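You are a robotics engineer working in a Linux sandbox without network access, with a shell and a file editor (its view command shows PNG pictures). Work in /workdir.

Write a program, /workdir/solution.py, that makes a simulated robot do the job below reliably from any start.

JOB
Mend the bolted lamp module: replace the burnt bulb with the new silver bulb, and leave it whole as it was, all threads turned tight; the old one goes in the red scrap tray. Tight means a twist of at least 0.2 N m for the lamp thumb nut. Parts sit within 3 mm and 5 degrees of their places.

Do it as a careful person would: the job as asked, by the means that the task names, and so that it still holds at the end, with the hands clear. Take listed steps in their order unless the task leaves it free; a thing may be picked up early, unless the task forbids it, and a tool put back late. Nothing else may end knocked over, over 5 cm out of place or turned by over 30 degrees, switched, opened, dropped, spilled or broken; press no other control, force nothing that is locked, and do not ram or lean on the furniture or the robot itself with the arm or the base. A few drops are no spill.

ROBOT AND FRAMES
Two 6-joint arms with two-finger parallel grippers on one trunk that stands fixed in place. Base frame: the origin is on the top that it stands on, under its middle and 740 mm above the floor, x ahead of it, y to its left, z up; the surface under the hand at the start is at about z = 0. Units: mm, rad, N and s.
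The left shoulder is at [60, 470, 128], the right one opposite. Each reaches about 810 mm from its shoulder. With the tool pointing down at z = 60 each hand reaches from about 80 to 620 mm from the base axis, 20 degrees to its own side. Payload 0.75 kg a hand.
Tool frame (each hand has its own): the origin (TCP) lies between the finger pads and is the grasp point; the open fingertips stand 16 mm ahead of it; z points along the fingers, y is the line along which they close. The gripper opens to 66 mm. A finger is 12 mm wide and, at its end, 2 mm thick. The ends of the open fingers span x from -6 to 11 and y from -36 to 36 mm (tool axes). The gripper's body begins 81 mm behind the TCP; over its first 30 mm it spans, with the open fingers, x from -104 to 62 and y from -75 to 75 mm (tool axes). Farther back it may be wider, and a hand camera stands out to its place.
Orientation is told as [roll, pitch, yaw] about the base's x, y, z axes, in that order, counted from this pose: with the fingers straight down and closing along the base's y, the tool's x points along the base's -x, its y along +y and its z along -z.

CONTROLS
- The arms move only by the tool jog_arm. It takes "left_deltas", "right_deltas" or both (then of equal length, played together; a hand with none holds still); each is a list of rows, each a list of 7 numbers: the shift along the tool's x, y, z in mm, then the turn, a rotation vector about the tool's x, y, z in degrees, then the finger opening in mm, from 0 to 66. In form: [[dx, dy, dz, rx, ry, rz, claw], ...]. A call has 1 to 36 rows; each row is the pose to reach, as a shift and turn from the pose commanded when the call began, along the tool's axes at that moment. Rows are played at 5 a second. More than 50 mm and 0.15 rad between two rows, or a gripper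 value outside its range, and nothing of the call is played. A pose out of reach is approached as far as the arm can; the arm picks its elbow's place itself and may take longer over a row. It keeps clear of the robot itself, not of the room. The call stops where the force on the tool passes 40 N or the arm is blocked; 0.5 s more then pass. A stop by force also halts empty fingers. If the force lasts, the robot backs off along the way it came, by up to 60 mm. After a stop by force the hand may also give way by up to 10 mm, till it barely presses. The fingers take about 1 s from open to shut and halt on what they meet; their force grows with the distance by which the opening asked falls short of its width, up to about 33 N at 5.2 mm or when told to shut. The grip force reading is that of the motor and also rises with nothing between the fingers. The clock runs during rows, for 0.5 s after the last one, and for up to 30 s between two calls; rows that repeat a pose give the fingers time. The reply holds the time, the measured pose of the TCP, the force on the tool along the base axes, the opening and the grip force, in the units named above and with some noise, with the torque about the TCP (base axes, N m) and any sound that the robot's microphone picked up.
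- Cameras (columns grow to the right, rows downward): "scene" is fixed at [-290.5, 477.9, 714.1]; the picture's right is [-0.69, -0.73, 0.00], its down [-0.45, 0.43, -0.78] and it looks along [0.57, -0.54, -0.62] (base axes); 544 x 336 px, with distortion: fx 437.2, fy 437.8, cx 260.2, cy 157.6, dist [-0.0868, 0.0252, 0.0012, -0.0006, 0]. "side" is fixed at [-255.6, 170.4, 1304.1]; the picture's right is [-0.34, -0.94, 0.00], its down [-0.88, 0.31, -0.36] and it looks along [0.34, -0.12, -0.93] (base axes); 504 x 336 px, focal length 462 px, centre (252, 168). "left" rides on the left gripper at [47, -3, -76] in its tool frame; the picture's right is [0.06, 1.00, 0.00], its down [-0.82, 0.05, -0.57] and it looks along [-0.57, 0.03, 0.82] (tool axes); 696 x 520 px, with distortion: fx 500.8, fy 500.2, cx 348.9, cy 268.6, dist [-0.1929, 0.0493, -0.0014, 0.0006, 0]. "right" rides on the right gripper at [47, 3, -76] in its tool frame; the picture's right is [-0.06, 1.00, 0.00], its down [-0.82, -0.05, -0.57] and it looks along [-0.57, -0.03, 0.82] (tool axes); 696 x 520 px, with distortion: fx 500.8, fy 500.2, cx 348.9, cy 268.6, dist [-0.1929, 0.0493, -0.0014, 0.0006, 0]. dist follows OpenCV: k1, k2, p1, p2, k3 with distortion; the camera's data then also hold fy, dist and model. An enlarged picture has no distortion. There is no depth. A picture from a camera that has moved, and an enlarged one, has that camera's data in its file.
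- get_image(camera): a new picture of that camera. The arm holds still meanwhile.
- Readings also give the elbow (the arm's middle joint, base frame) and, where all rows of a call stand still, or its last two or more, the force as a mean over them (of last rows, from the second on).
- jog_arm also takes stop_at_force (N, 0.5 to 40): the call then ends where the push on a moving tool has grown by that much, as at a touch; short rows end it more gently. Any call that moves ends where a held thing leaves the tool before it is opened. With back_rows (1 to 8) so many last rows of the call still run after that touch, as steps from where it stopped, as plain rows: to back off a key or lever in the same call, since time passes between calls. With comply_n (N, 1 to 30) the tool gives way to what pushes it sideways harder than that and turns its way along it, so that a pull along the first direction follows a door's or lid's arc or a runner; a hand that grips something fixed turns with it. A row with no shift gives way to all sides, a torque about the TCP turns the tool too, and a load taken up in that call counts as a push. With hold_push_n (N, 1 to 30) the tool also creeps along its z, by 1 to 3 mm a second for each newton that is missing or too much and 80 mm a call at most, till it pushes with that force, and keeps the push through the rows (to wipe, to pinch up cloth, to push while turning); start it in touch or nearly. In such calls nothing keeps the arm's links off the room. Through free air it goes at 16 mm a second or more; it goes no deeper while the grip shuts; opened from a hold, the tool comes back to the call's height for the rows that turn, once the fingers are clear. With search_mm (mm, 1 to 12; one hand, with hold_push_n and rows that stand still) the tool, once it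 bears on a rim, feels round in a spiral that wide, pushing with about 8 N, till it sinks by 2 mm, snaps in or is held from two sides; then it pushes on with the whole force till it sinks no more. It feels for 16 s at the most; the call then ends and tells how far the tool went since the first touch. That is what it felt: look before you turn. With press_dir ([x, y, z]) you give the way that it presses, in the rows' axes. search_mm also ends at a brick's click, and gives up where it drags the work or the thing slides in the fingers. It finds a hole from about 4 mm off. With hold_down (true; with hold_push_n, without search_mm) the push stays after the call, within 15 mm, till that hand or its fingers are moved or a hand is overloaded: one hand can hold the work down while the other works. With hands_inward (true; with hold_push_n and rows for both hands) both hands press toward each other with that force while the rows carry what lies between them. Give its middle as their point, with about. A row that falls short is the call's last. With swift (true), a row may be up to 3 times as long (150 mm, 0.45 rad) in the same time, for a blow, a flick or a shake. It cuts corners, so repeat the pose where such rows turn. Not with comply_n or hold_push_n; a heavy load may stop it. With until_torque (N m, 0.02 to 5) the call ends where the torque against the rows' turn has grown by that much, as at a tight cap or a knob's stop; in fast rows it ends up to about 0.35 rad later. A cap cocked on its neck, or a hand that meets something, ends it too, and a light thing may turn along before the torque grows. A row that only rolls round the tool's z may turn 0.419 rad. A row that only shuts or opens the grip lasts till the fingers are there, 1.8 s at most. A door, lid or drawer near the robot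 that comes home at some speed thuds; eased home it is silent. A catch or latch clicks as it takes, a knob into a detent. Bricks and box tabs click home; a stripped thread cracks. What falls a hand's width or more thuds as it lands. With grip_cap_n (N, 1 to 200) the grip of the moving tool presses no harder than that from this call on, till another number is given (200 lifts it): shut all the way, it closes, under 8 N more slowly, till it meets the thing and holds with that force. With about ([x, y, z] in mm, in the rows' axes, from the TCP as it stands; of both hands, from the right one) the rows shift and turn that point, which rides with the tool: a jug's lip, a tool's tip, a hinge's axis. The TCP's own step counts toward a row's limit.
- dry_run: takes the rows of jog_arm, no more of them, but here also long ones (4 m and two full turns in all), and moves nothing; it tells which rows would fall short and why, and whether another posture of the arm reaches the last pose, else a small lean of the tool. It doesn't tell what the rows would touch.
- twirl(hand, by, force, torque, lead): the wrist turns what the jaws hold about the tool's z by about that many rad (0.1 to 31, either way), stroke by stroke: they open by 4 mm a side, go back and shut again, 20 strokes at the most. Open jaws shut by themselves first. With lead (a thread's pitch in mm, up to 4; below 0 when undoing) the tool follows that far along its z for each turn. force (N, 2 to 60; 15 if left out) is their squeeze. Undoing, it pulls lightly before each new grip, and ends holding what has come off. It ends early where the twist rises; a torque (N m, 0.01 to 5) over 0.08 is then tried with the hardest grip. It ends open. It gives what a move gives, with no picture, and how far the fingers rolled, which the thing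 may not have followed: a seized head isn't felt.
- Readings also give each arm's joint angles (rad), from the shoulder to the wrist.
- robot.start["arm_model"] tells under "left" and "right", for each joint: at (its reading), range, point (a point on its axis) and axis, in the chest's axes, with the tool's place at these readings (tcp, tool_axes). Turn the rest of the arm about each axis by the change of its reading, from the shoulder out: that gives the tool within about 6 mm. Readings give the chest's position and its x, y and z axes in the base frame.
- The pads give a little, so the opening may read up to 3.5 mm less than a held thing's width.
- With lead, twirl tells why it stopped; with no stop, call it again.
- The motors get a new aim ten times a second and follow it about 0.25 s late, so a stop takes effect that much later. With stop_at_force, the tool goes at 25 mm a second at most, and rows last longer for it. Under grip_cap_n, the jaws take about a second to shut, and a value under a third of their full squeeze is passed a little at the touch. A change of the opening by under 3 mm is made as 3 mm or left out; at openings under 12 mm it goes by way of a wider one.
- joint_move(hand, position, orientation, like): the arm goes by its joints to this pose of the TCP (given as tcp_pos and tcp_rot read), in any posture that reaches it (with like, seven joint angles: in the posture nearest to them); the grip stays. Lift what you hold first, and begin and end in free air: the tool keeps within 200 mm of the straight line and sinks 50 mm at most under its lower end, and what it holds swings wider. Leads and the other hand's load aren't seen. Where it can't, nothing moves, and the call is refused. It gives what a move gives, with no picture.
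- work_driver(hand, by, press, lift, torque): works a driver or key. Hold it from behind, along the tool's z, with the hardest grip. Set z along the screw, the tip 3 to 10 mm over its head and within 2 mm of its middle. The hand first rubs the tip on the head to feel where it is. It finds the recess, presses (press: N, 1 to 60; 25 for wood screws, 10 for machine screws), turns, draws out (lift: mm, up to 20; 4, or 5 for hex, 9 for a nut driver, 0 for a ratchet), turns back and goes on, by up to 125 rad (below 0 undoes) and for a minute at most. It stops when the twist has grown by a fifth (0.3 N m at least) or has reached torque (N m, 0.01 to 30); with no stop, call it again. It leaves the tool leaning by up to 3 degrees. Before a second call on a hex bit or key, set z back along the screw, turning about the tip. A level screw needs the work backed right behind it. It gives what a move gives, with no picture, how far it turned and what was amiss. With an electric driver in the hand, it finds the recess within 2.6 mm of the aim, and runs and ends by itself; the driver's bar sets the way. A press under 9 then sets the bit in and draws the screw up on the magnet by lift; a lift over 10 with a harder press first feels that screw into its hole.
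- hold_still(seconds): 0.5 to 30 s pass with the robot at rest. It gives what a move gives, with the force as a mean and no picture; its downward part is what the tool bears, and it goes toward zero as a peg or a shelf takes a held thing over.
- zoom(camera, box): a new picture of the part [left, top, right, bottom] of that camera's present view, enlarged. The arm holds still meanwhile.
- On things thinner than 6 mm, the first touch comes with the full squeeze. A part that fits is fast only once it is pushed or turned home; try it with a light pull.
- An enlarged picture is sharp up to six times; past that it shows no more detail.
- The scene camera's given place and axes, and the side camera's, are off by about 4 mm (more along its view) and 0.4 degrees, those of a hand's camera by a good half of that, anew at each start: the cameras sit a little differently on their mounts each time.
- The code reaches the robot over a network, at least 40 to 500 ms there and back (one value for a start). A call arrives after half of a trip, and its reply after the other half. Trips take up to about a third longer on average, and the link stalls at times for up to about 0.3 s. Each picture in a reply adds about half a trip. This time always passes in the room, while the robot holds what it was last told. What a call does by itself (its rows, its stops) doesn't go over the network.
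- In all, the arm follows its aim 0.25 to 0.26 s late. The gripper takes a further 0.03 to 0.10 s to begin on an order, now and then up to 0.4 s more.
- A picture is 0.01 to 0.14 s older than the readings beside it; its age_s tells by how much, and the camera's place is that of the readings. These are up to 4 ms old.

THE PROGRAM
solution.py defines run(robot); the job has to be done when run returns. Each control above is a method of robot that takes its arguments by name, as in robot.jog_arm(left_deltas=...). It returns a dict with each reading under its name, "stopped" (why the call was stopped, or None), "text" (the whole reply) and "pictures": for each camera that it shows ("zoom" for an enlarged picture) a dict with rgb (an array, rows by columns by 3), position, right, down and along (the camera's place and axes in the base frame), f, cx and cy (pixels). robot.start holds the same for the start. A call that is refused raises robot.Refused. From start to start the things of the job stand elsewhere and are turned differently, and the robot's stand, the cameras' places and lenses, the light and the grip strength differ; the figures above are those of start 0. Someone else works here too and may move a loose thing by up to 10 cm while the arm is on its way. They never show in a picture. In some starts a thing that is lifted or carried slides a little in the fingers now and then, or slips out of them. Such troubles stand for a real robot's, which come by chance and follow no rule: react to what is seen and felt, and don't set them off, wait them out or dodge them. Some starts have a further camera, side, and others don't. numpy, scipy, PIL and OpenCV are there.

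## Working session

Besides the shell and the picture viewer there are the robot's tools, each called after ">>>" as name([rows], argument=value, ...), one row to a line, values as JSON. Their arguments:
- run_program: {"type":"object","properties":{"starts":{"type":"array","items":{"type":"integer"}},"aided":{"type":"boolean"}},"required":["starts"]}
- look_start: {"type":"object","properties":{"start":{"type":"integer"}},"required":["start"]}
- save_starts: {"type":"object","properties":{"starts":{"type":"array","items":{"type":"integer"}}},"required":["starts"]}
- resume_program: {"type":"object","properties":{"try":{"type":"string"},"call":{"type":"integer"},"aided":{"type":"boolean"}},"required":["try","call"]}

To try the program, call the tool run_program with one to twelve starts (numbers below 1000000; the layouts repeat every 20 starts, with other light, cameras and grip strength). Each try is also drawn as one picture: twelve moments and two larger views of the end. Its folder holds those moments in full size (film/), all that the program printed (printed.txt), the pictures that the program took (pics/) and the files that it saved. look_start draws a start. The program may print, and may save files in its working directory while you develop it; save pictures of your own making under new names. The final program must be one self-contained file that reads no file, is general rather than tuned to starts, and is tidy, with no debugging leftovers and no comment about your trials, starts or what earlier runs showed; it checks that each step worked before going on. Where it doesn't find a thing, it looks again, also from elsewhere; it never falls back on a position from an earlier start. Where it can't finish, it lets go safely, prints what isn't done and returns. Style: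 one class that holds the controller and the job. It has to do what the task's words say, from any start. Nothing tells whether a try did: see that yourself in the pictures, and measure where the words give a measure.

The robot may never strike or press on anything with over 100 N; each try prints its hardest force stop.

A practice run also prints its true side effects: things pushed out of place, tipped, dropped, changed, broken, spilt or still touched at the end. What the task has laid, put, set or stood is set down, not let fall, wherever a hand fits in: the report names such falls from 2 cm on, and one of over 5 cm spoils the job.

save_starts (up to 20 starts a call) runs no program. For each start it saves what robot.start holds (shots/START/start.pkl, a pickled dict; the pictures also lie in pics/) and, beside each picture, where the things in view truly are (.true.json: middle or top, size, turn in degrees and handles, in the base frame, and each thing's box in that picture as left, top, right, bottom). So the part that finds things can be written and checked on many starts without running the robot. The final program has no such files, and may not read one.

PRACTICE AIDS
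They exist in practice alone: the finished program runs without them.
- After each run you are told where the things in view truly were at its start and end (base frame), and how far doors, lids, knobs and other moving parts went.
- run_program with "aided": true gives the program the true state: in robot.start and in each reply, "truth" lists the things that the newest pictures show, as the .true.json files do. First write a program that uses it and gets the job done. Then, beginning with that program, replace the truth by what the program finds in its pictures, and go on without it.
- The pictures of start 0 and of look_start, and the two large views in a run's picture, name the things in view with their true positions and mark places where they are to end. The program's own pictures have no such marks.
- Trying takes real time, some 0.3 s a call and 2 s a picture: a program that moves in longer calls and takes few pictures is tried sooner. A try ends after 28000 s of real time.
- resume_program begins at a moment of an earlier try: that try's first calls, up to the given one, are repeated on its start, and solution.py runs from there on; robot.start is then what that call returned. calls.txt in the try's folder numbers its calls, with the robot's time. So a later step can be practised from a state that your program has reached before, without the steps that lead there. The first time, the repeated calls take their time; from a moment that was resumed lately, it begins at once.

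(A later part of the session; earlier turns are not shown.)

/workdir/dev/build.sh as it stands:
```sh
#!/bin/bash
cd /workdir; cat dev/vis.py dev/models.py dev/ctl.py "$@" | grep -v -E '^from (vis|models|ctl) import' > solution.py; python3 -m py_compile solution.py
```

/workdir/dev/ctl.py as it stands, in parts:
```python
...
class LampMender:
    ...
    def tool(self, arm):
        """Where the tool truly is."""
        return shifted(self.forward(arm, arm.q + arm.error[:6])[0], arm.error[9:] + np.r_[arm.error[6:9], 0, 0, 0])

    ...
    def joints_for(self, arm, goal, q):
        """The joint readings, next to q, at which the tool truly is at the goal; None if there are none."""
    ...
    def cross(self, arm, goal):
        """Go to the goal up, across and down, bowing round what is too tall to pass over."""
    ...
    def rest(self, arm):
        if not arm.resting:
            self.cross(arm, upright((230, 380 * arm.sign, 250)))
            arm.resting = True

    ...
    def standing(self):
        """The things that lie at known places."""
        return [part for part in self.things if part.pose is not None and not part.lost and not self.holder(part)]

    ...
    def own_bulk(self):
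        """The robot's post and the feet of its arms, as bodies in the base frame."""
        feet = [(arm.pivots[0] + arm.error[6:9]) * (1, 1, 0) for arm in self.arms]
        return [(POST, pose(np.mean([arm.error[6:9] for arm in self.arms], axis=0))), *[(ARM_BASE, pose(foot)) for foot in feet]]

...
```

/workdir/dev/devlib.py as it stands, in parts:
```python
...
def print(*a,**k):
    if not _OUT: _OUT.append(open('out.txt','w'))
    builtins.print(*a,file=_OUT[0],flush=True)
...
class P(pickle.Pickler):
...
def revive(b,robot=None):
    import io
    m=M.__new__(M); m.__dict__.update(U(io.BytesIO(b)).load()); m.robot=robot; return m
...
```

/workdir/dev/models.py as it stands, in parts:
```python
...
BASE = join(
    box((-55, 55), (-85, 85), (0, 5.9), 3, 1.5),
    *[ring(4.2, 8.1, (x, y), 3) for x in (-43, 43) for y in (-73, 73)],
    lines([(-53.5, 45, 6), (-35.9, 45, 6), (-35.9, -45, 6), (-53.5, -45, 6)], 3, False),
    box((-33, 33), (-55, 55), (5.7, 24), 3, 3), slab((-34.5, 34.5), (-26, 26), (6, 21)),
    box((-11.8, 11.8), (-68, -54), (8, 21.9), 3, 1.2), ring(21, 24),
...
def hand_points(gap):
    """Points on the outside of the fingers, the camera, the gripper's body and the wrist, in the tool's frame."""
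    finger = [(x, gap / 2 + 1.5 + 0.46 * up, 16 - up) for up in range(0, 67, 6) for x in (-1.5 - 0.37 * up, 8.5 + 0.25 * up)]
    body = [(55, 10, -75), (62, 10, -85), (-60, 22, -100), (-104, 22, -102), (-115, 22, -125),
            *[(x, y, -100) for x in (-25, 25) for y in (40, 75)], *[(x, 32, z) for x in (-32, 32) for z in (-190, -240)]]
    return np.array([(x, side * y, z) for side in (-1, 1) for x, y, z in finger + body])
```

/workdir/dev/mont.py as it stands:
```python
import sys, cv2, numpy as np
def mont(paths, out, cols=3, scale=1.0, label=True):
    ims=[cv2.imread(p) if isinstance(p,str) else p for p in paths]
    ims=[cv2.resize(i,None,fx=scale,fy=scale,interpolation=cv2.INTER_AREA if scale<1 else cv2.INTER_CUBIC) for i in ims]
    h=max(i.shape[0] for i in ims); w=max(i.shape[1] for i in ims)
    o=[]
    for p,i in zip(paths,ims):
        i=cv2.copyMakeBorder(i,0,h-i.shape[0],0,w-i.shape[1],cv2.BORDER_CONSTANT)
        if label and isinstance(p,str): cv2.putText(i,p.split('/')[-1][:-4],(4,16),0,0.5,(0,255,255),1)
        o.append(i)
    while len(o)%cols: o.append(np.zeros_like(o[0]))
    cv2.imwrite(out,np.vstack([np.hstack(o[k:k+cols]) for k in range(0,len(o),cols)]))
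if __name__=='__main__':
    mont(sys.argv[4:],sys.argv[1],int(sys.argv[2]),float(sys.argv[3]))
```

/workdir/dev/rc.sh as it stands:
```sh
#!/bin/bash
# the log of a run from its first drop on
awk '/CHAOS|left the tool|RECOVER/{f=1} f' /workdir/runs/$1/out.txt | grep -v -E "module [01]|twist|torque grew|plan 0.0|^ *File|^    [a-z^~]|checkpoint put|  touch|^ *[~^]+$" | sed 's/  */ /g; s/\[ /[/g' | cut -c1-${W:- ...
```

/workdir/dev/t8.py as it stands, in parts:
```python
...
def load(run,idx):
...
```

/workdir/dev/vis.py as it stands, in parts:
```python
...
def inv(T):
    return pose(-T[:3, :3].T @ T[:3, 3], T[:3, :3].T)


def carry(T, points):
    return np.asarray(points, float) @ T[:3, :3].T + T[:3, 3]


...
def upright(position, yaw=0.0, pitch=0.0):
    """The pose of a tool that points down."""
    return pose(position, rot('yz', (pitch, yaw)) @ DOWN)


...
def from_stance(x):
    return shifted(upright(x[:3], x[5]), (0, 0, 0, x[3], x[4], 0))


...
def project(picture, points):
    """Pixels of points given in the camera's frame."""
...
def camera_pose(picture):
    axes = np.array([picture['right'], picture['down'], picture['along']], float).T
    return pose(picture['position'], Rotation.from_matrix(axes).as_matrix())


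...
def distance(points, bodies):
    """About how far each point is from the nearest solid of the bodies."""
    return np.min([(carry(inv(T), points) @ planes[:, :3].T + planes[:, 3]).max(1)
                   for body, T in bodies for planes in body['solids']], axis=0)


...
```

```bash
cd /workdir && W=200 dev/rc.sh 029_start319 1 40
```

```text
 !! CHAOS drop thumb nut [170.95 13.1 95.37]
 !! SETBACK the thumb nut is not where it should be
== checkpoint RECOVER thumb nut call 176 t 398.1
 [21] sightings 1.6s [[94.0, 93.0, 11.0], [169.0, 83.0, 30.0]] [178. 80. 30.] lean 19; [190. 77. 35.] lean 136; TRUE [182.0, 87.0, 11.0] -10.0 0
 [22] sightings 1.3s [[87.0, 92.0, 11.0], [179.0, 85.0, 31.0]] [80. 95. -4.] lean 17; [181. 84. -1.] lean 6; TRUE [182.0, 87.0, 11.0] -10.0 0
 [22] confirm 7.1 0.69/22 [78. 98. -1.] lean 23
 [23] sightings 1.0s [[87.0, 90.0, 9.0], [175.0, 89.0, 32.0]] [88. 92. -1.] lean 0; [84. 85. -5.] lean 18; TRUE [182.0, 87.0, 11.0] -10.0 0
 [23] confirm 8.4 0.69/41 [88. 93. -1.] lean 1
 [23] confirm 12.0 0.83/133 [87. 93. -1.] lean 1
 [23] confirm 5.5 0.60/40 [86. 89. 2.] lean 11
 [23] confirm 9.2 0.84/115 [80. 92. -4.] lean 17
 reach left thumb nut [87.4 92.66 25. 0. -0. -15. ] pitch 0
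 [24] locate thumb nut True 0.81/132 [1.08 -0.02 0.33 0.35 -1.07 0.01] mine [88.5 92.7 10.5] yaw 0 lean 0.4 true [91.0, 93.0, 11.0] -12.0 0
 [25] locate thumb nut True 0.60/132 [-1.32 -0.02 1.53 0.34 0.97 -0.01] mine [87.4 92.6 12. ] yaw 0 lean 1.0 true [91.0, 93.0, 11.0] -12.0 0
 [26] hold 0.55/121 wide 0.56/121 [0.06 0.02 0.77 -0.03 0.52 -0. ] mine [87.5 90.8 109.3] yaw 0 lean 0.5 true [90.0, 91.0, 109.0] -12.0 0
 free_place 0.3s [180. 12. 0. 0. 0. 0.]
 [27] hold 0.51/121 wide 0.51/121 [-0.02 0.03 0.05 -0.02 0.02 -0. ] mine [180.6 11.5 110.8] yaw 0 lean 0.0 true [186.0, 15.0, 111.0] -12.0 0
 set_down [180. 12. 0.] lean 0 [179.61 12.07 25.85 -0.14 -0.37 -15.01]
 [28] hold 0.58/121 wide 0.58/121 [0.14 -0.01 -0.01 -0.06 0.37 0. ] mine [180.1 13.3 22.8] yaw -0 lean 0.5 true [187.0, 17.0, 23.0] -12.0 1
 [29] locate thumb nut True 0.81/129 [0.13 0.12 -0.43 -0.06 0.04 -0. ] mine [180.1 12.8 10.6] yaw -0 lean 0.1 true [186.0, 16.0, 11.0] -12.0 0
 reach left heat shield [294.95 42.35 83. 0. -0. -92.11] pitch 0
 [30] locate heat shield True 0.75/409 [-0.26 -0.17 -0.34 -0.05 0.02 -0.08] mine [294.7 42.2 72.2] yaw -2 lean 0.1 true [300.0, 50.0, 73.0] -90.0 0
 [31] locate heat shield True 0.65/391 [0.01 -0.12 0.05 -0.12 0.08 -0.05] mine [294.7 42.1 72.2] yaw -2 lean 0.2 true [300.0, 50.0, 73.0] -90.0 0
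 [32] hold 0.67/424 wide 0.67/424 [0.25 -0.03 -0.31 0.58 -0.04 0.11] mine [295.9 42.4 107.1] yaw -2 lean 0.3 true [301.0, 50.0, 108.0] -90.0 0
 free_place 0.3s [384. 192. 0. 0. 0. 90.]
 [33] hold 0.69/424 wide 0.69/424 [0. -0.02 -0.02 0.19 -0.02 0.03] mine [383.5 191.4 106.4] yaw 90 lean 0.3 true [383.0, 202.0, 108.0] 2.0 0
 set_down [384. 192. 0.] lean 0 [383.68 191.81 17.59 0.77 0.09 0.13]
 [34] hold 0.66/424 wide 0.66/424 [0. -0.01 0.02 0.01 -0.01 -0.01] mine [383.4 192.2 18.5] yaw 90 lean 0.1 true [383.0, 203.0, 20.0] 2.0 0
 [35] locate heat shield True 0.78/394 [-0.02 -0.22 -1.78 -0.03 -0.11 0.24] mine [383.5 191.7 5.7] yaw 90 lean 0.1 true [384.0, 202.0, 8.0] 2.0 0
 reach left spacer sleeve [296.5 84.32 65. 0. -0. 0. ] pitch 0
 [36] locate spacer sleeve True 0.87/100 [0.2 0.11 -0.57 -0.03 0.04 -0. ] mine [296.7 84.4 48.4] yaw -2 lean 0.1 true [300.0, 92.0, 49.0] -90.0 0
 [37] locate spacer sleeve True 0.81/100 [-0.42 -0.08 0.77 -0.05 0.07 -0. ] mine [296.3 84.4 49.2] yaw -2 lean 0.1 true [300.0, 92.0, 49.0] -90.0 0
 [38] hold 0.78/111 wide 0.78/111 [-0.37 0.02 0.1 0.08 -0.07 0. ] mine [296.8 85.1 115.5] yaw -2 lean 0.4 true [300.0, 93.0, 116.0] -90.0 0
 free_place 0.3s [192. 156. 0. 0. 0. -15.]
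 [39] hold 0.79/112 wide 0.79/112 [0.03 -0.01 -0.06 -0.01 0. -0. ] mine [194.2 156.7 113.7] yaw -15 lean 0.1 true [195.0, 160.0, 114.0] -103.0 0
 set_down [192. 156. 0.] lean 0 [192.01 155.95 31.97 0.18 0.48 -12.89]
 [40] hold 0.75/111 wide 0.75/111 [-0.06 0.03 0.14 -0.01 0.07 -0. ] mine [190.9 157.1 29.2] yaw -15 lean 0.1 true [192.0, 161.0, 29.0] -103.0 0
 [41] locate spacer sleeve True 0.84/103 [0.59 -0.34 -0.64 -0.13 -0.04 -0. ] mine [192.3 155.1 15.4] yaw -15 lean 0.1 true [193.0, 159.0, 16.0] -103.0 0
 reach left spacer sleeve [293.41 0.38 65. 0. -0. 0. ] pitch 0
 [42] locate spacer sleeve True 0.88/100 [0.34 0.07 -0.79 -0.08 0.02 -0. ] mine [293.8 0.5 48.2] yaw -2 lean 0.1 true [300.0, 8.0, 49.0] -90.0 0
```

```bash
cd /workdir && W=220 dev/rc.sh 029_start319 41 90; cat dev/t3.py; cat dev/off.py; cat dev/t8.py
```

```text
 [43] locate spacer sleeve True 0.80/100 [-0.3 0.01 0.63 0.08 0.01 -0. ] mine [293.5 0.5 48.8] yaw -2 lean 0.0 true [300.0, 8.0, 49.0] -90.0 0
 [44] hold 0.77/112 wide 0.77/112 [0.01 0.09 -0.39 -0.1 0.01 0. ] mine [293.8 -0.7 116. ] yaw -2 lean 0.0 true [300.0, 7.0, 116.0] -90.0 0
 free_place 0.3s [120. 48. 0. 0. 0. -15.]
 !! call 239 heard: thud
 !! CHAOS drop spacer sleeve [155.5 38.71 95.1 ]
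 !! SETBACK the spacer sleeve is not where it should be
== checkpoint RECOVER spacer sleeve call 241 t 545.2
 [45] sightings 1.5s [[275.0, 41.0, 62.0], [283.0, -17.0, 31.0]] [271. 26. 62.] lean 79; [268. 58. 68.] lean 101; TRUE 
 [46] sightings 2.4s [[281.0, 55.0, 59.0], [186.0, 12.0, 32.0]] [502. -259. -2.] lean 52; [301. 53. 64.] lean 100; TRUE 
 [47] sightings 2.6s [[604.0, -283.0, 12.0], [593.0, -238.0, 12.0]] [578. -316. 12.] lean 96; [617. -227. 23.] lean 102; TRUE 
 [48] sightings 2.5s [[572.0, -228.0, 12.0], [535.0, -240.0, 12.0]] [590. -236. 13.] lean 100; [593. -266. -0.] lean 80; TRUE 
 [49] sightings 2.2s [[549.0, -203.0, 10.0], [627.0, -191.0, 12.0]] [507. -196. 20.] lean 95; [513. -227. 18.] lean 85; TRUE 
 [50] sightings 2.7s [[665.0, -214.0, 11.0], [565.0, -219.0, 11.0]] [666. -187. 6.] lean 85; [664. -219. 7.] lean 95; TRUE 
 [51] sightings 2.0s [[641.0, -172.0, 8.0], [615.0, -191.0, 9.0]] [669. -185. -2.] lean 67; [644. -188. -3.] lean 43; TRUE 
 [52] sightings 2.2s [[642.0, -175.0, 7.0], [558.0, -204.0, 9.0]] [542. -222. 16.] lean 74; [564. -186. 23.] lean 111; TRUE 
 [53] sightings 0.9s [[581.0, -217.0, 7.0], [934.0, -552.0, 3.0]] [573. -196. 10.] lean 49; [576. -197. 7.] lean 45; TRUE 
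 [54] sightings 1.3s [[578.0, -200.0, 7.0], [1013.0, -203.0, 3.0]] [809. -224. 13.] lean 87; [800. -217. 17.] lean 79; TRUE 
 [55] sightings 1.5s [[642.0, -179.0, 7.0], [564.0, -205.0, 8.0]] [645. -180. 18.] lean 79; [631. -152. 23.] lean 101; TRUE 
 [56] sightings 2.6s [[529.0, -209.0, 9.0], [559.0, -205.0, 9.0]] [504. -233. 7.] lean 59; [526. -219. -3.] lean 59; TRUE [188.0, 158.0, 16.0] -102.0 0
 [57] sightings 2.6s [[643.0, -168.0, 7.0], [519.0, -214.0, 10.0]] [625. -87. -7.] lean 75; [656. -90. 1.] lean 105; TRUE 
 [58] sightings 2.0s [[639.0, -175.0, 9.0], [580.0, -206.0, 11.0]] [640. -190. -1.] lean 44; TRUE 
 [59] sightings 2.4s [[681.0, -209.0, 11.0], [642.0, -209.0, 13.0]] [656. -217. 7.] lean 102; [658. -186. 1.] lean 78; TRUE 
 [60] sightings 1.5s [[641.0, -178.0, 8.0], [568.0, -203.0, 10.0]] [640. -166. 22.] lean 96; [650. -196. 18.] lean 84; TRUE 
 [61] sightings 2.1s [[643.0, -170.0, 7.0], [568.0, -206.0, 11.0]] [663. -187. -0.] lean 62; [626. -131. 1.] lean 48; TRUE 
 [62] sightings 2.4s [[640.0, -171.0, 8.0], [572.0, -207.0, 10.0]] [646. -183. -7.] lean 49; [629. -122. -5.] lean 49; TRUE 
 [63] sightings 1.3s [[640.0, -179.0, 8.0], [567.0, -203.0, 10.0]] [640. -166. 21.] lean 96; [649. -197. 19.] lean 84; TRUE 
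 [64] sightings 2.1s [[567.0, -200.0, 11.0], [623.0, -186.0, 13.0]] [632. -195. 5.] lean 84; [625. -164. 14.] lean 96; TRUE 
 [65] sightings 1.9s [[622.0, -214.0, 13.0], [706.0, -210.0, 12.0]] [715. -223. 14.] lean 98; [647. -196. 7.] lean 48; TRUE 
 [66] sightings 2.3s [[646.0, -162.0, 9.0], [654.0, -123.0, 8.0]] [663. -176. 9.] lean 47; [669. -171. 2.] lean 47; TRUE 
 [67] sightings 2.3s [[646.0, -162.0, 10.0], [619.0, -183.0, 11.0]] [663. -176. 9.] lean 47; [670. -171. 2.] lean 47; TRUE 
 [68] sightings 2.5s [[735.0, -146.0, 7.0], [795.0, -130.0, 7.0]] [694. -146. 2.] lean 34; [795. -149. 1.] lean 64; TRUE 
 [69] sightings 2.1s [[496.0, 220.0, 9.0], [449.0, 186.0, 10.0]] [484. 145. 12.] lean 82; [442. 146. 9.] lean 53; TRUE 
 [70] sightings 2.5s [[470.0, 147.0, 10.0], [974.0, 261.0, 4.0]] [598. 185. 14.] lean 89; [574. 202. -4.] lean 38; TRUE 
 [71] sightings 2.4s [[467.0, 183.0, 11.0], [488.0, 175.0, 12.0]] [511. 207. 5.] lean 69; [545. 217. 10.] lean 69; TRUE 
 [72] sightings 2.3s [[526.0, 158.0, 10.0], [585.0, 178.0, 11.0]] [563. 179. 10.] lean 83; [584. 194. 16.] lean 69; TRUE [188.0, 158.0, 16.0] -102.0 0
 [73] sightings 2.3s [[652.0, -167.0, 5.0], [583.0, 168.0, 9.0]] [596. 190. -2.] lean 62; [602. 162. 13.] lean 118; TRUE 
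 [74] sightings 2.5s [[468.0, 153.0, 10.0], [494.0, 154.0, 10.0]] [514. 173. 2.] lean 61; [522. 176. 4.] lean 61; TRUE 
from off import *
L=logof(sys.argv[1]); ims=[]
for i in map(int,sys.argv[2:]):
    m,a,p=entry(L[i]); ims.append(p['rgb'][:,:,::-1].copy())
mont(ims,'/workdir/view/m.png',min(3,len(ims)),1 if len(ims)<3 else .8)
# offline access to a run's log with the present code
import sys,os,pickle; sys.path.insert(0,'/workdir/dev')
src=''.join(l for f in('vis','models','ctl','devlib') for l in open(f'/workdir/dev/{f}.py') if not l.startswith(('from vis','from models','from ctl')))
exec(compile(src,'sol','exec'),globals())
_OUT.append(sys.stdout)
from mont import mont
def logof(run): return pickle.load(open(f'/workdir/runs/{run}/log.pkl','rb'))
def entry(e):
    m=revive(e['state']); p=dict(e['pic']); p['rgb']=cv2.imdecode(e['jpg'],1); m.truth=e['truth']
    for a in m.arms:
        if not hasattr(a,'table_colour'): a.table_colour=np.ones(3)
    a=[a for a in m.arms if a.side==e['side']][0]
    return m,a,m.label(a,p)
def overlay(p,bodies,blockers=(),s=1,im=None,col=(0,0,255)):
    if im is None: im=cv2.resize(p['rgb'][:,:,::-1],None,fx=s,fy=s,interpolation=cv2.INTER_CUBIC)
    if bodies:
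      for u,v in project(p,outline(p,bodies,blockers)[0]): cv2.circle(im,(int(round(((u+.5)*s-.5)*8)),int(round(((v+.5)*s-.5)*8))),6,col,-1,cv2.LINE_AA,3)
    return im
def belief(m,arm,p,s=1):
    b=in_the_way(p,m.scenery()); return overlay(p,b[1:],b[:1],s)
# offline hunt test on logged pictures: run idx...
from off import *
import re,io
from off import _OUT
def quiet(f,*a):
    o=_OUT[0]; _OUT[0]=io.StringIO()
    try: return f(*a)
    finally: _OUT[0]=o
def prep(e,tc,pal):
    m,a,p=entry(e)
    for k,t in enumerate(m.things):
        if not hasattr(t,'palette'): t.palette=pal.setdefault(k,np.zeros((TINTS,TINTS)))
    if a.side in tc: a.table_colour=tc[a.side]
    if m.module is not None and a.placed: quiet(m.see_module,a,m.label(a,p))
    return m,a,m.label(a,p)
def load(run,idx):
    L=logof(run); tc={}; pal={}
    txt=open(f'/workdir/runs/{run}/out.txt').read()
    for i in sorted({int(i) for i in re.findall(r'\[(\d+)\] spot r92',txt)}):
        m,a,p=entry(L[i]); m.table_cells(a,p,[]); tc[a.side]=a.table_colour
    first=min(int(i) for i in re.findall(r"\[(\d+)\] sightings",txt) if int(i)>idx-8)
    m,a,p=entry(L[idx]); k=[k for k,t in enumerate(m.things) if t.lost][0]; name=m.things[k].name
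    for i in [int(i) for i in re.findall(r'\[(\d+)\] (?:locate %s True|spot r%d 0\.[5-9])'%(name,m.things[k].reach),txt) if int(i)<min(idx,first)][-4:]:
        m,a,p=prep(L[i],tc,pal)
        if m.things[k].pose is None: m.things[k].pose=entry(L[idx])[0].things[k].pose
        quiet(m.locate,p,m.things[k],8)
    return L,tc,pal,k
if __name__=='__main__':
  ims=[]
  for arg in sys.argv[1:]:
    run,idx=arg.split(':'); idx=int(idx)
    L,tc,pal,k=load(run,idx)
    m,a,p=prep(L[idx],tc,pal); part=m.things[k]
    far=900*RAYS
    like=likeness(p,part,far)*within(p,far)
    pl=m.likely_places(p,part)
    print(arg,part.name,len(pl),np.array(pl[:4]).round().tolist())
    S=m.sightings(p,part,pl)
    im=overlay(p,[(part.body,p['view']@S[0])] if S else [])
    for q in pl: cv2.circle(im,tuple(int(x) for x in project(p,carry(p['view'],q))),5,(255,0,255),2)
    ims+=[im,cv2.cvtColor(cv2.resize(np.uint8(like*255),(696,520)),cv2.COLOR_GRAY2BGR)]
    m2,a2,p2=prep(L[idx+1],tc,pal)
    for T in S+[part.pose,m.module@part.seat]: m.confirm(part,T,p,p2)
  mont(ims,'/workdir/view/m.png',4,.6)
```

```bash
cd /workdir && cat > dev/rs.sh <<'E'
#!/bin/bash
# short story of the recoveries of a run
grep -E "CHAOS|left the tool|RECOVER|SETBACK|  *reach |set_down|stopped: |checkpoint (put|scrap|install|screw|make)|DONE|Error" /workdir/runs/$1/out.txt | grep -v "torque grew" | sed 's/  */ /g; s/\[ /[/g; s/== checkpoint //; s/!! //; s/is not where it should be/MISSING/; s/\.[0-9]*//g' | awk '/CHAOS|left the tool|SETBACK/{f=1} /^(put_aside|scrap|install|screw|make)/{if(f&&!s){f=0}; s=0; if(f)print; next} /SETBACK/{s=1} f' | cut -c1-${W:-130}
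E
chmod +x dev/rs.sh; for s in 303 304 308; do echo "#### $s"; dev/rs.sh 029_start$s; done
```

```text
#### 303
 CHAOS drop thumb nut [252 -171 97]
 SETBACK the thumb nut MISSING
RECOVER thumb nut call 179 t 384
put_aside thumb nut call 183 t 393
 reach right thumb nut [252 -123 25 0 -0 15 ] pitch 0
 set_down [252 -156 0] lean 0 [251 -156 26 0 -0 14]
 CHAOS drop spacer sleeve [292 85 94 ]
 SETBACK the spacer sleeve MISSING
RECOVER spacer sleeve call 225 t 477
put_aside spacer sleeve call 229 t 486
 reach left spacer sleeve [217 92 16 26 -34 -120] pitch 50
 set_down [324 132 0] lean 0 [312 134 31 -8 -43 -13]
 CHAOS drop spacer sleeve [193 -127 97]
 SETBACK the spacer sleeve MISSING
RECOVER spacer sleeve call 259 t 554
put_aside spacer sleeve call 265 t 568
 reach right spacer sleeve [219 -128 13 -38 -15 112] pitch 50
 SETBACK the spacer sleeve MISSING
RECOVER spacer sleeve call 270 t 586
put_aside spacer sleeve call 274 t 601
 reach right spacer sleeve [160 -139 15 38 24 -57] pitch 45
 set_down [180 -144 0] lean 0 [171 -146 33 13 -43 18]
 call 331 stopped: stopped in row 12 (right hand): the held thing left the tool; the commanded pose is now the measured one
 SETBACK the new bulb MISSING
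RECOVER new bulb call 332 t 721
install new bulb call 348 t 834
 reach left new bulb [146 108 18 23 15 -56 ] pitch 80
 CHAOS drop new bulb [164 76 133]
 SETBACK the new bulb MISSING
RECOVER new bulb call 362 t 899
install new bulb call 375 t 1047
 reach right new bulb [201 76 22 40 8 -77] pitch 60
 call 378 stopped: stopped in row 8 (right hand): the force on the tool passed its limit at 49 N (the readings are from after the 
 SETBACK the arm was stopped on its way
install new bulb call 378 t 1088
 reach left new bulb [200 79 23 16 3 -77 ] pitch 85
 set_down [312 -144 3] lean 8 [309 -142 51 -38 -66 -30 ]
 call 395 stopped: stopped in row 3 (left hand): the force on the tool passed its limit at 48 N (the readings are from after the s
 SETBACK the arm was stopped on its way
install new bulb call 395 t 1138
 reach right new bulb [315 -143 60 0 -0 15 ] pitch 0
#### 304
 CHAOS drop thumb nut [163 -89 96]
 SETBACK the thumb nut MISSING
RECOVER thumb nut call 176 t 405
put_aside thumb nut call 180 t 417
 reach right thumb nut [107 -112 19 -18 35 26] pitch 50
 set_down [348 -264 0] lean 0 [342 -275 27 46 -19 65]
 CHAOS drop heat shield [225 -1 104]
 SETBACK the heat shield MISSING
RECOVER heat shield call 212 t 488
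put_aside heat shield call 216 t 523
 reach right heat shield [230 -57 21 -2 22 28] pitch 160
 set_down [264 156 53] lean 80 [259 155 54 17 -78 10]
 SETBACK the heat shield MISSING
RECOVER heat shield call 234 t 585
put_aside heat shield call 243 t 674
 reach left heat shield [238 165 54 -51 -4 -76] pitch 60
 SETBACK the heat shield MISSING
RECOVER heat shield call 245 t 689
put_aside heat shield call 249 t 716
 reach left heat shield [284 207 18 0 -0 17] pitch 0
 set_down [264 168 0] lean 0 [263 167 17 0 -0 -89]
#### 308
 CHAOS drop thumb nut [127 233 99]
 SETBACK the thumb nut MISSING
RECOVER thumb nut call 177 t 415
put_aside thumb nut call 185 t 439
 reach left thumb nut [168 224 21 -2 28 5] pitch 35
 set_down [132 228 0] lean 0 [127 229 24 -7 -34 -12 ]
 CHAOS drop spacer sleeve [135 34 94]
 SETBACK the spacer sleeve MISSING
RECOVER spacer sleeve call 228 t 540
put_aside spacer sleeve call 232 t 550
 reach left spacer sleeve [177 37 63 0 -0 -30 ] pitch 0
 set_down [108 36 0] lean 0 [107 35 32 0 -0 -15 ]
 CHAOS drop spacer sleeve [270 224 97]
 SETBACK the spacer sleeve MISSING
RECOVER spacer sleeve call 259 t 612
put_aside spacer sleeve call 263 t 622
 reach left spacer sleeve [274 209 18 7 -10 34] pitch 95
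 SETBACK the spacer sleeve has moved
put_aside spacer sleeve call 265 t 631
 reach left spacer sleeve [272 209 19 5 -8 33] pitch 100
 set_down [264 216 7] lean 90 [280 202 20 -6 -7 -39]
 SETBACK the spacer sleeve MISSING
RECOVER spacer sleeve call 280 t 665
put_aside spacer sleeve call 284 t 676
 reach left spacer sleeve [281 202 19 -6 -8 -39] pitch 100
 set_down [264 216 7] lean 90 [281 201 20 -6 -8 -39]
 SETBACK the spacer sleeve MISSING
RECOVER spacer sleeve call 298 t 709
put_aside spacer sleeve call 302 t 720
 reach left spacer sleeve [282 203 19 -7 -8 -39] pitch 100
 set_down [264 216 7] lean 90 [280 202 20 -6 -8 -39]
 SETBACK the spacer sleeve MISSING
RECOVER spacer sleeve call 316 t 753
put_aside spacer sleeve call 322 t 770
 reach left spacer sleeve [268 213 18 -12 -15 -38] pitch 70
 set_down [252 216 2] lean 16 [251 219 33 -53 -0 92]
 CHAOS drop bulb clamp [245 9 105]
 SETBACK the bulb clamp MISSING
RECOVER bulb clamp call 351 t 849
put_aside bulb clamp call 355 t 861
 reach left bulb clamp [296 60 37 -25 -15 98] pitch 135
 SETBACK the bulb clamp has moved
put_aside bulb clamp call 357 t 900
 SETBACK the bulb clamp cannot be gripped where it lies
RECOVER bulb clamp call 357 t 900
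```

```bash
cd /workdir && for s in 312 313 316 301; do echo "#### $s"; dev/rs.sh 029_start$s; done
```

```text
#### 312
 CHAOS drop thumb nut [202 323 98]
 SETBACK the thumb nut MISSING
RECOVER thumb nut call 93 t 221
put_aside thumb nut call 109 t 264
 reach left thumb nut [210 109 96 -22 -6 -74] pitch 0
 SETBACK the thumb nut has moved
put_aside thumb nut call 111 t 271
 reach left thumb nut [208 115 92 -27 -9 -56] pitch 0
 SETBACK the thumb nut MISSING
RECOVER thumb nut call 115 t 278
put_aside thumb nut call 123 t 305
 reach left thumb nut [203 284 25 0 -0 -15 ] pitch 0
 set_down [204 300 0] lean 0 [203 300 25 -0 -0 -14]
 CHAOS drop thumb nut [176 34 105]
 SETBACK the thumb nut MISSING
RECOVER thumb nut call 210 t 479
put_aside thumb nut call 246 t 597
 reach left thumb nut [210 82 34 31 0 91] pitch 65
 SETBACK the thumb nut has moved
put_aside thumb nut call 248 t 605
 SETBACK the thumb nut cannot be gripped where it lies
RECOVER thumb nut call 248 t 605
put_aside thumb nut call 272 t 691
 reach left thumb nut [213 79 41 29 0 -89] pitch 75
 SETBACK the thumb nut has moved
put_aside thumb nut call 274 t 700
 reach left thumb nut [212 78 44 31 -0 89] pitch 65
 SETBACK the thumb nut MISSING
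RECOVER thumb nut call 277 t 710
put_aside thumb nut call 370 t 1266
 reach right thumb nut [213 79 41 52 1 91] pitch 45
 SETBACK the thumb nut MISSING
RECOVER thumb nut call 373 t 1291
put_aside thumb nut call 394 t 1429
 reach left thumb nut [203 298 25 16 -3 -100] pitch 0
 SETBACK the thumb nut has moved
put_aside thumb nut call 396 t 1441
 reach left thumb nut [203 299 25 14 8 -60] pitch 0
#### 313
 CHAOS drop thumb nut [106 244 99]
 SETBACK the thumb nut MISSING
RECOVER thumb nut call 94 t 231
put_aside thumb nut call 108 t 267
 reach left thumb nut [100 246 14 19 40 -26] pitch 135
 set_down [312 312 12] lean 90 [320 311 17 -2 -45 -3]
 SETBACK the thumb nut MISSING
RECOVER thumb nut call 122 t 301
put_aside thumb nut call 130 t 326
 reach left thumb nut [337 306 18 3 43 -3] pitch 45
 set_down [108 216 0] lean 0 [102 217 23 -13 -42 -17]
 CHAOS drop thumb nut [184 17 101]
 SETBACK the thumb nut MISSING
RECOVER thumb nut call 211 t 496
put_aside thumb nut call 215 t 504
 reach right thumb nut [257 -17 17 28 -47 31] pitch 35
 SETBACK the thumb nut has moved
put_aside thumb nut call 218 t 517
 reach right thumb nut [260 -16 19 23 -35 34] pitch 40
 SETBACK the thumb nut has moved
put_aside thumb nut call 220 t 522
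 reach right thumb nut [258 -16 17 29 -46 32] pitch 35
 SETBACK the thumb nut has moved
put_aside thumb nut call 222 t 526
 reach right thumb nut [261 -15 20 13 -24 27] pitch 55
 SETBACK the thumb nut has moved
put_aside thumb nut call 224 t 531
 reach right thumb nut [259 -16 18 21 -34 31] pitch 50
 set_down [216 24 0] lean 8 [215 20 25 37 -1 -91]
 CHAOS drop heat shield [186 126 95]
 SETBACK the heat shield MISSING
RECOVER heat shield call 255 t 602
put_aside heat shield call 263 t 691
 reach left heat shield [205 101 26 0 -0 -81] pitch 0
 set_down [312 252 0] lean 0 [312 276 25 -0 -0 -0]
 CHAOS drop spacer sleeve [177 48 93]
 SETBACK the spacer sleeve MISSING
RECOVER spacer sleeve call 306 t 823
put_aside spacer sleeve call 316 t 889
 reach left spacer sleeve [225 81 18 13 -26 26 ] pitch 60
 call 319 stopped: stopped in row 11 (left hand): the force on the tool passed its limit at 45 N (the readings are from after the 
 SETBACK the arm was stopped on its way
put_aside spacer sleeve call 319 t 909
 reach left spacer sleeve [226 82 17 13 -26 27] pitch 60
 SETBACK the spacer sleeve has moved
put_aside spacer sleeve call 321 t 914
 reach left spacer sleeve [230 81 18 -0 -25 36] pitch 70
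 set_down [336 372 2] lean 16 [342 370 35 11 51 -12]
 CHAOS drop bulb clamp [131 181 101]
 SETBACK the bulb clamp MISSING
RECOVER bulb clamp call 403 t 1149
#### 316
 CHAOS drop thumb nut [311 -119 97]
 SETBACK the thumb nut MISSING
RECOVER thumb nut call 175 t 353
put_aside thumb nut call 179 t 363
 reach right thumb nut [312 -73 25 0 -0 90 ] pitch 0
 set_down [312 -132 0] lean 0 [311 -132 26 0 0 15 ]
 CHAOS drop spacer sleeve [246 -114 96]
 SETBACK the spacer sleeve MISSING
RECOVER spacer sleeve call 242 t 494
put_aside spacer sleeve call 248 t 508
 reach left spacer sleeve [250 18 21 -21 26 11] pitch 50
 set_down [168 -120 0] lean 0 [161 -110 30 -42 -27 -56]
 CHAOS drop burnt bulb [312 -292 108 ]
 SETBACK the burnt bulb MISSING
RECOVER burnt bulb call 301 t 624
scrap burnt bulb call 307 t 637
 reach right burnt bulb [151 -268 21 18 -1 84] pitch 90
 set_down [156 -240 13] lean 32 [142 -243 58 -14 55 15]
 SETBACK the burnt bulb MISSING
RECOVER burnt bulb call 323 t 677
scrap burnt bulb call 331 t 706
 reach right burnt bulb [149 -230 55 0 -0 15 ] pitch 0
 set_down [329 -269 4 ] lean 0 [329 -269 58 0 0 10]
 SETBACK the spacer sleeve does not go into its place
install spacer sleeve call 690 t 1452
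 reach left spacer sleeve [204 130 32 0 -0 -15 ] pitch 0
 CHAOS drop spacer sleeve [307 60 107]
 SETBACK the spacer sleeve MISSING
RECOVER spacer sleeve call 702 t 1481
install spacer sleeve call 706 t 1499
 reach left spacer sleeve [271 104 19 22 1 -86] pitch 55
 call 711 stopped: stopped in row 6 (left hand): the force on the tool passed its limit at 40 N (the readings are from after the s
 SETBACK the arm was stopped on its way
install spacer sleeve call 711 t 1529
 reach left spacer sleeve [271 104 19 22 1 -86] pitch 55
 SETBACK the spacer sleeve MISSING
RECOVER spacer sleeve call 715 t 1539
install spacer sleeve call 719 t 1559
 reach left spacer sleeve [195 133 19 -22 -14 -57] pitch 60
 set_down [192 252 1] lean 8 [198 249 32 16 49 -19 ]
 reach left spacer sleeve [192 252 32 0 -0 -15 ] pitch 0
 CHAOS drop heat shield [231 17 106]
 SETBACK the heat shield MISSING
RECOVER heat shield call 839 t 1842
install heat shield call 843 t 1865
 reach left heat shield [187 14 18 0 -0 11 ] pitch 0
#### 301
 CHAOS drop thumb nut [118 83 94]
 SETBACK the thumb nut MISSING
RECOVER thumb nut call 179 t 360
put_aside thumb nut call 183 t 367
 reach left thumb nut [188 133 17 -13 43 17] pitch 135
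 SETBACK the thumb nut MISSING
RECOVER thumb nut call 185 t 377
put_aside thumb nut call 197 t 406
 reach left thumb nut [94 130 14 -2 45 2] pitch 135
 set_down [264 324 12] lean 90 [270 325 18 9 -44 11]
 SETBACK the thumb nut MISSING
RECOVER thumb nut call 212 t 442
put_aside thumb nut call 220 t 467
 reach left thumb nut [287 333 18 -8 43 11] pitch 45
 set_down [132 84 0] lean 0 [125 85 23 -9 -43 -12]
 CHAOS drop spacer sleeve [272 133 96]
 SETBACK the spacer sleeve MISSING
RECOVER spacer sleeve call 278 t 579
put_aside spacer sleeve call 282 t 588
 reach left spacer sleeve [286 187 18 -44 6 60] pitch 40
 SETBACK the spacer sleeve has moved
put_aside spacer sleeve call 284 t 598
 reach left spacer sleeve [286 182 18 -23 9 67 ] pitch 65
 set_down [264 312 0] lean 0 [251 310 29 8 -63 7]
 CHAOS drop burnt bulb [227 -313 131]
 SETBACK the burnt bulb MISSING
RECOVER burnt bulb call 332 t 692
scrap burnt bulb call 348 t 739
 CHAOS drop bulb clamp [256 65 107 ]
 SETBACK the bulb clamp MISSING
RECOVER bulb clamp call 387 t 810
install bulb clamp call 395 t 885
 reach left bulb clamp [305 181 18 -21 -11 113] pitch 155
 set_down [360 360 52] lean 80 [357 359 56 19 -73 14]
 SETBACK the bulb clamp MISSING
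RECOVER bulb clamp call 411 t 965
install bulb clamp call 419 t 1109
 reach left bulb clamp [335 351 20 0 -0 18] pitch 0
 CHAOS drop heat shield [248 36 97]
 SETBACK the heat shield MISSING
RECOVER heat shield call 522 t 1355
install heat shield call 526 t 1379
 reach left heat shield [156 23 18 0 -0 -74] pitch 0
```

```bash
cd /workdir && cat dev/mont.py; ls runs/029_start308/pics | tail -4; ls runs/029_start312/pics | wc -l; grep -n -A3 "RECOVER bulb clamp call 351" runs/029_start308/out.txt | cut -c1-200; grep -n -B3 -A6 "reach left bulb clamp \[296" runs/029_start308/out.txt | cut -c1-200; grep -n -B2 -A4 "reach left thumb nut \[210.* 82" runs/029_start312/out.txt | cut -c1-200; grep -n -B6 "stopped in row.*passed its limit" runs/029_start3{03,13,16}/out.txt | grep -v module | cut -c1-230
```

```text
import sys, cv2, numpy as np
def mont(paths, out, cols=3, scale=1.0, label=True):
    ims=[cv2.imread(p) if isinstance(p,str) else p for p in paths]
    ims=[cv2.resize(i,None,fx=scale,fy=scale,interpolation=cv2.INTER_AREA if scale<1 else cv2.INTER_CUBIC) for i in ims]
    h=max(i.shape[0] for i in ims); w=max(i.shape[1] for i in ims)
    o=[]
    for p,i in zip(paths,ims):
        i=cv2.copyMakeBorder(i,0,h-i.shape[0],0,w-i.shape[1],cv2.BORDER_CONSTANT)
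        if label and isinstance(p,str): cv2.putText(i,p.split('/')[-1][:-4],(4,16),0,0.5,(0,255,255),1)
        o.append(i)
    while len(o)%cols: o.append(np.zeros_like(o[0]))
    cv2.imwrite(out,np.vstack([np.hstack(o[k:k+cols]) for k in range(0,len(o),cols)]))
if __name__=='__main__':
    mont(sys.argv[4:],sys.argv[1],int(sys.argv[2]),float(sys.argv[3]))
413_left.json
413_left.png
416_left.json
416_left.png
268
303:== checkpoint RECOVER bulb clamp call 351 t 849.1
304-  [85] module 0.61/951 [-0.33  0.15 -0.21 -0.05 -0.03  0.04]
305-  [85] sightings 106.9s [[301.0, 23.0, 8.0], [203.0, 23.0, 31.0]] [207.  59. 105.] lean 146; [197.  21.  40.] lean 178; TRUE 
306-  [86] module 0.68/943 [-0.02  0.11 -0.26 -0.06  0.04  0.06]
308-  [86] confirm 9.9 0.81/150 [300.  55.  26.] lean 160
309-== checkpoint put_aside bulb clamp call 355 t 861.3
310-  plan 0.7s left
311: reach left bulb clamp [296.75  60.85  37.73 -25.98 -15.4   98.29] pitch 135
312-  [87] module 0.58/642 [ 0.35 -0.07  0.03  0.03 -0.13 -0.09]
313-  [87] locate bulb clamp True 0.77/327 [ 0.94  0.31  5.37 -1.22  8.5   0.17] 
314-   !! SETBACK the bulb clamp has moved
315-== checkpoint put_aside bulb clamp call 357 t 900.0
316-  plan 1.5s None
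317-   !! SETBACK the bulb clamp cannot be gripped where it lies
165-== checkpoint put_aside thumb nut call 246 t 597.2
166-  plan 0.4s left
167: reach left thumb nut [210.76  82.02  34.18  31.11   0.63  91.16] pitch 65
168-  [58] module 0.62/1273 [-0.1   0.21  0.98  0.2  -0.34 -0.05]
169-  [58] locate thumb nut True 0.43/70 [ 3.03  6.43 -7.27  2.01  0.55 -5.79] mine [212.4 100.7  16.9] yaw 179 lean 98.1 true [196.0, 299.0, 11.0] -158.0 0
170-   !! SETBACK the thumb nut has moved
171-== checkpoint put_aside thumb nut call 248 t 605.5
runs/029_start303/out.txt-322-  [91] confirm 4.7 0.63/107 [190. 126.  26.] lean 103
runs/029_start303/out.txt-323-== checkpoint install new bulb call 375 t 1047.5
runs/029_start303/out.txt-324-  plan 0.2s right
runs/029_start303/out.txt-325- reach right new bulb [201.66  76.19  22.74  40.05   8.7  -77.75] pitch 60
runs/029_start303/out.txt-327-  [92] locate new bulb True 0.69/188 [-0.37  0.37  2.12  0.71  0.13  0.14] 
runs/029_start303/out.txt:328:   !! call 378 stopped: stopped in row 8 (right hand): the force on the tool passed its limit at 49 N (the readings are from after the stop); the commanded pose is now the measured one
--
runs/029_start303/out.txt-341-  [96] hold 0.66/107 wide 0.66/108 [ 0.1  -0.1  -0.22 -0.11  0.14 -0.1 ] 
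runs/029_start303/out.txt-343- set_down [ 312.   -144.      3.48] lean 8 [ 309.67 -142.7    51.87  -38.71  -66.89  -30.1 ]
runs/029_start303/out.txt-344-  [97] hold 0.68/107 wide 0.68/108 [-0.04 -0.02  0.1  -0.06 -0.03 -0.06] 
runs/029_start303/out.txt-346-  touch [-3.59 -0.67 -3.1  -0.16  0.27 -0.32] [0.2, 10.0, -1.2]
runs/029_start303/out.txt:347:   !! call 395 stopped: stopped in row 3 (left hand): the force on the tool passed its limit at 48 N (the readings are from after the stop); the commanded pose is now the measured one
--
runs/029_start313/out.txt-293-  [79] confirm 6.9 0.76/138 [224.  82.   7.] lean 90
runs/029_start313/out.txt-294-== checkpoint put_aside spacer sleeve call 316 t 889.6
runs/029_start313/out.txt-295-  plan 0.8s left
runs/029_start313/out.txt-296- reach left spacer sleeve [225.08  81.38  18.22  13.28 -26.19  26.9 ] pitch 60
runs/029_start313/out.txt-298-  [80] locate spacer sleeve True 0.82/160 [ 1.17  1.16 -0.19  0.4  -0.78  0.37] mine [238.7  88.7   5.4] yaw 27 lean 90.2 true [228.0, 87.0, 7.0] -62.0 90
runs/029_start313/out.txt:299:   !! call 319 stopped: stopped in row 11 (left hand): the force on the tool passed its limit at 45 N (the readings are from after the stop); the commanded pose is now the measured one
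--
runs/029_start316/out.txt-566-  plan 0.2s left
runs/029_start316/out.txt-567- reach left spacer sleeve [271.24 104.8   19.95  22.33   1.33 -86.59] pitch 55
runs/029_start316/out.txt-569-  [153] locate spacer sleeve True 0.75/159 [ 0.19 -0.02 -0.11  0.44 -0.01 -0.25] mine [270.7 115.6   9.4] yaw -6 lean 77.8 true [263.0, 97.0, 10.0] 31.0 103
runs/029_start316/out.txt-571-  [154] locate spacer sleeve True 0.70/151 [-0.06 -0.06  0.65 -0.3  -0.02  0.  ] mine [270.7 115.5  10.2] yaw -6 lean 77.5 true [263.0, 97.0, 10.0] 31.0 103
runs/029_start316/out.txt:572:   !! call 711 stopped: stopped in row 6 (left hand): the force on the tool passed its limit at 40 N (the readings are from after the stop); the commanded pose is now the measured one
```

```bash
cd /workdir && cat > dev/t11.py <<'E'
from off import *
from off import _OUT
np.set_printoptions(precision=0)
def near(run,call,side,st,k,gap):
    m=revive(open(f'/workdir/runs/{run}/ck_{call}.pkl','rb').read()); a=[a for a in m.arms if a.side==side][0]
    T=from_stance(np.array(st,float)); H=hand_points(gap); P=carry(T,H)
    part=m.things[k]
    print(run,call,'module',m.module[:3,3],'low',H[np.argsort(P[:,2])[:3]].tolist(),np.sort(P[:,2])[:3])
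    for name,B in [('base',[(BASE,m.module)]),('own',m.own_bulk()),('obst',m.obstacles)]+[(p.name,[(p.body,p.pose)]) for p in m.standing() if p is not part]:
        if not B: continue
        d=distance(P,B); i=np.argmin(d)
        pts=np.vstack([carry(inv(T)@X,b['edges'][:,:3]) for b,X in B]) if name not in('own','obst') else np.zeros((0,3))
        box_=pts[(pts[:,2]<-70)&(pts[:,2]>-130)&(pts[:,0]>-115)&(pts[:,0]<70)&(abs(pts[:,1])<80)]
        if d[i]<25 or len(box_): print('   ',name,round(d[i],1),H[i],len(box_),box_[:1])
    q=m.joints_for(a,T,np.r_[60, 10, 80, 0, 90, 60 + a.sign * st[5]]); print('   q',q)
near('029_start313',316,'left',[225.08,81.38,18.22,13.28,-26.19,26.9],2,32)
near('029_start316',706,'left',[271.24,104.8,19.95,22.33,1.33,-86.59],2,32)
near('029_start303',375,'right',[201.66,76.19,22.74,40.05,8.7,-77.75],7,36)
near('029_start303',378,'left',[309.67,-142.7,51.87,-38.71,-66.89,-30.1],7,36)
E
python3 dev/t11.py; sed -n 566,580p runs/029_start316/out.txt | cut -c1-200; ls runs/029_start313/pics | sed -n '160,175p' | tr '\n' ' '
```

```text
029_start313 316 module [109.  53.   0.] low [[8.5, 17.5, 16.0], [8.5, -17.5, 16.0], [10.0, 20.26, 10.0]] [0. 0. 5.]
    base 23.9 [ 25.  48. -50.] 16 [[  52.   63. -101.]]
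    burnt bulb 16.5 [ 62.  10. -85.] 27 [[  65.   23. -106.]]
    bulb clamp 9.6 [ 55.  10. -75.] 10 [[ 70.  13. -72.]]
    spacer sleeve -2.5 [10. 20. 10.] 0 []
    thumb nut 6.7 [ 18. -34. -20.] 0 []
   q [ 82.  28.  97. -32.  68. 122.]
029_start316 706 module [308.  19.   0.] low [[-1.5, -17.5, 16.0], [-1.5, 17.5, 16.0], [8.5, -17.5, 16.0]] [5. 5. 8.]
    base 5.2 [ -4. -20.  10.] 32 [[ -97.   32. -106.]]
    bulb clamp 11.0 [-17.  37. -26.] 1 [[-102.   56.  -70.]]
    spacer sleeve 9.8 [ 8. 18. 16.] 0 []
    new bulb 8.3 [ -60.   22. -100.] 76 [[-75.  32. -73.]]
   q [ 66.  38.  75. -10.  89. -19.]
029_start303 375 module [251.  -4.   0.] low [[-1.5, 19.5, 16.0], [-1.5, -19.5, 16.0], [-3.7199999999999998, 22.26, 10.0]] [10. 10. 13.]
    base 3.3 [-24.  47. -44.] 276 [[-113.  -37.  -70.]]
    heat shield 19.7 [-10. -31.  -8.] 0 []
   q [ 63.  24. 107.  70.  26.  92.]
029_start303 378 module [251.  -4.   0.] low [[62.0, -10.0, -85.0], [62.0, 10.0, -85.0], [55.0, -10.0, -75.0]] [10. 10. 15.]
    base 4.2 [ 62.  10. -85.] 328 [[ 69.   9. -79.]]
    spacer sleeve 17.9 [  25.  -75. -100.] 80 [[  45.  -57. -107.]]
    thumb nut 17.5 [ 25. -50. -50.] 0 []
   q [ 83.  64.  48. -95.  52. 105.]
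  plan 0.2s left
 reach left spacer sleeve [271.24 104.8   19.95  22.33   1.33 -86.59] pitch 55
  [153] module 0.58/1051 [-0.02 -0.12  0.06 -0.    0.08  0.08]
  [153] locate spacer sleeve True 0.75/159 [ 0.19 -0.02 -0.11  0.44 -0.01 -0.25] mine [270.7 115.6   9.4] yaw -6 lean 77.8 true [263.0, 97.0, 10.0] 31.0 103
  [154] module 0.52/299 [-0.06 -0.03  0.12 -0.05 -0.05 -0.03]
  [154] locate spacer sleeve True 0.70/151 [-0.06 -0.06  0.65 -0.3  -0.02  0.  ] mine [270.7 115.5  10.2] yaw -6 lean 77.5 true [263.0, 97.0, 10.0] 31.0 103
   !! call 711 stopped: stopped in row 6 (left hand): the force on the tool passed its limit at 40 N (the readings are from after the stop); the commanded pose is now the measured one
   !! SETBACK the arm was stopped on its way
== checkpoint install spacer sleeve call 711 t 1529.0
  plan 0.5s left
 reach left spacer sleeve [271.25 104.68  19.89  22.47   1.24 -86.84] pitch 55
  [155] module 0.59/983 [ 0.26 -0.42 -0.17 -0.11  0.05  0.04]
  [155] locate spacer sleeve True 0.79/161 [ 0.05  0.03 -0.42  0.    0.02  0.  ] mine [270.7 115.6   9.7] yaw -6 lean 77.5 true [263.0, 97.0, 10.0] 31.0 103
  [156] module 0.52/298 [-0.24  0.01  0.12 -0.07 -0.03 -0.03]
  [156] locate spacer sleeve False 0.29/124 [0. 0. 0. 0. 0. 0.] mine [270.7 115.6   9.7] yaw -6 lean 77.5 true [195.0, 104.0, 7.0] -148.0 90
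355_left.png 357_left.json 357_left.png 360_left.json 360_left.png 362_left.json 362_left.png 364_left.json 364_left.png 367_left.json 367_left.png 370_left.json 370_left.png 372_left.json 372_left.png 374_left.json 
```

```bash
cd /workdir && cat > dev/e22.py <<'E'
@guarded
def run(robot):
    m=LampMender(robot); a=m.arms[0]; out=[]
    m.rest(m.arms[1])
    sc=robot.start['pictures']['scene']; C=camera_pose(sc)
    d=np.array([200,150,200])-C[:3,3]; base=np.degrees(np.arctan2(d[1],d[0]))
    for yaw,pitch in ((-90,0),(-45,0),(0,0),(45,0),(90,0),(45,-35)):
        m.cross(a,upright((220,150,230),yaw,pitch))
        T=m.tool(a); c=project(sc,carry(inv(C)@T,(0,0,-80)))
        z=robot.zoom(camera='scene',box=[int(c[0]-90),max(0,int(c[1]-80)),int(c[0]+90),int(c[1]+80)])['pictures']['zoom']
        out.append((T,z))
    pickle.dump(out,open('hand.pkl','wb'))
E
dev/build.sh dev/devlib.py dev/e22.py; python3 - <<'E'
import pickle,numpy as np
for s in range(20):
    p=pickle.load(open(f'/workdir/shots/{s}/start.pkl','rb'))['pictures']['scene']; print(s,np.round(p['position']),round(p['f']),end=' | ')
E
```

```text
0 [-290.  478.  714.] 437 | 1 [-247.  368.  792.] 424 | 2 [-564. -820. 1331.] 437 | 3 [-364. -468.  755.] 437 | 4 [-375. -715. 1024.] 437 | 5 [-111.  535.  863.] 367 | 6 [-233.  422.  771.] 437 | 7 [-259.  443. 1044.] 437 | 8 [-392. -671.  988.] 437 | 9 [-491. -783.  877.] 437 | 10 [-174.  505.  665.] 437 | 11 [1178. -252.  819.] 437 | 12 [ 858. -220.  844.] 409 | 13 [-306.  382.  735.] 437 | 14 [-388. -568.  763.] 437 | 15 [-355. -921. 1024.] 437 | 16 [-189. -443.  798.] 437 | 17 [-295. -675.  739.] 437 | 18 [-292.  518.  741.] 437 | 19 [-130.  288.  864.] 386 | 
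```

>>> run_program(starts=[10], aided=true)

```text
start 10: the program ran to its end; ended at 30 s after 13 calls; force stops 0; side effects: none; picture: runs/030_start10/film.png
truly, at the start (base frame, mm): new silver bulb middle [276.0, 194.0, 28.0], turned -163.0 degrees; bulb clamp middle [200.0, 50.0, 39.0], turned -90.0 degrees; heat shield middle [200.0, 50.0, 72.0], turned -90.0 degrees; spacer sleeve middle [200.0, 92.0, 49.0], turned -90.0 degrees; lamp thumb nut middle [200.0, 92.0, 79.0], turned -90.0 degrees; lamp thumb nut middle [200.0, 8.0, 79.0], turned -90.0 degrees; burnt bulb middle [200.0, 50.0, 52.0], turned -90.0 degrees; red scrap tray top [220.0, -240.0, 4.0], turned -90.0 degrees; lamp module leaflet middle [479.0, 2.0, 133.0], turned -88.0 degrees; red scrap tray middle [220.0, -240.0, 18.0], turned -90.0 degrees
truly, at the end (base frame, mm): new silver bulb middle [276.0, 194.0, 28.0], turned -163.0 degrees; bulb clamp middle [200.0, 50.0, 39.0], turned -90.0 degrees; heat shield middle [200.0, 50.0, 72.0], turned -90.0 degrees; spacer sleeve middle [200.0, 92.0, 49.0], turned -90.0 degrees; lamp thumb nut middle [200.0, 92.0, 79.0], turned -90.0 degrees; lamp thumb nut middle [200.0, 8.0, 79.0], turned -90.0 degrees; burnt bulb middle [200.0, 50.0, 52.0], turned -90.0 degrees; red scrap tray top [220.0, -240.0, 4.0], turned -90.0 degrees; red scrap tray middle [220.0, -240.0, 18.0], turned -90.0 degrees; lamp module leaflet middle [479.0, 2.0, 133.0], turned -88.0 degrees
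```

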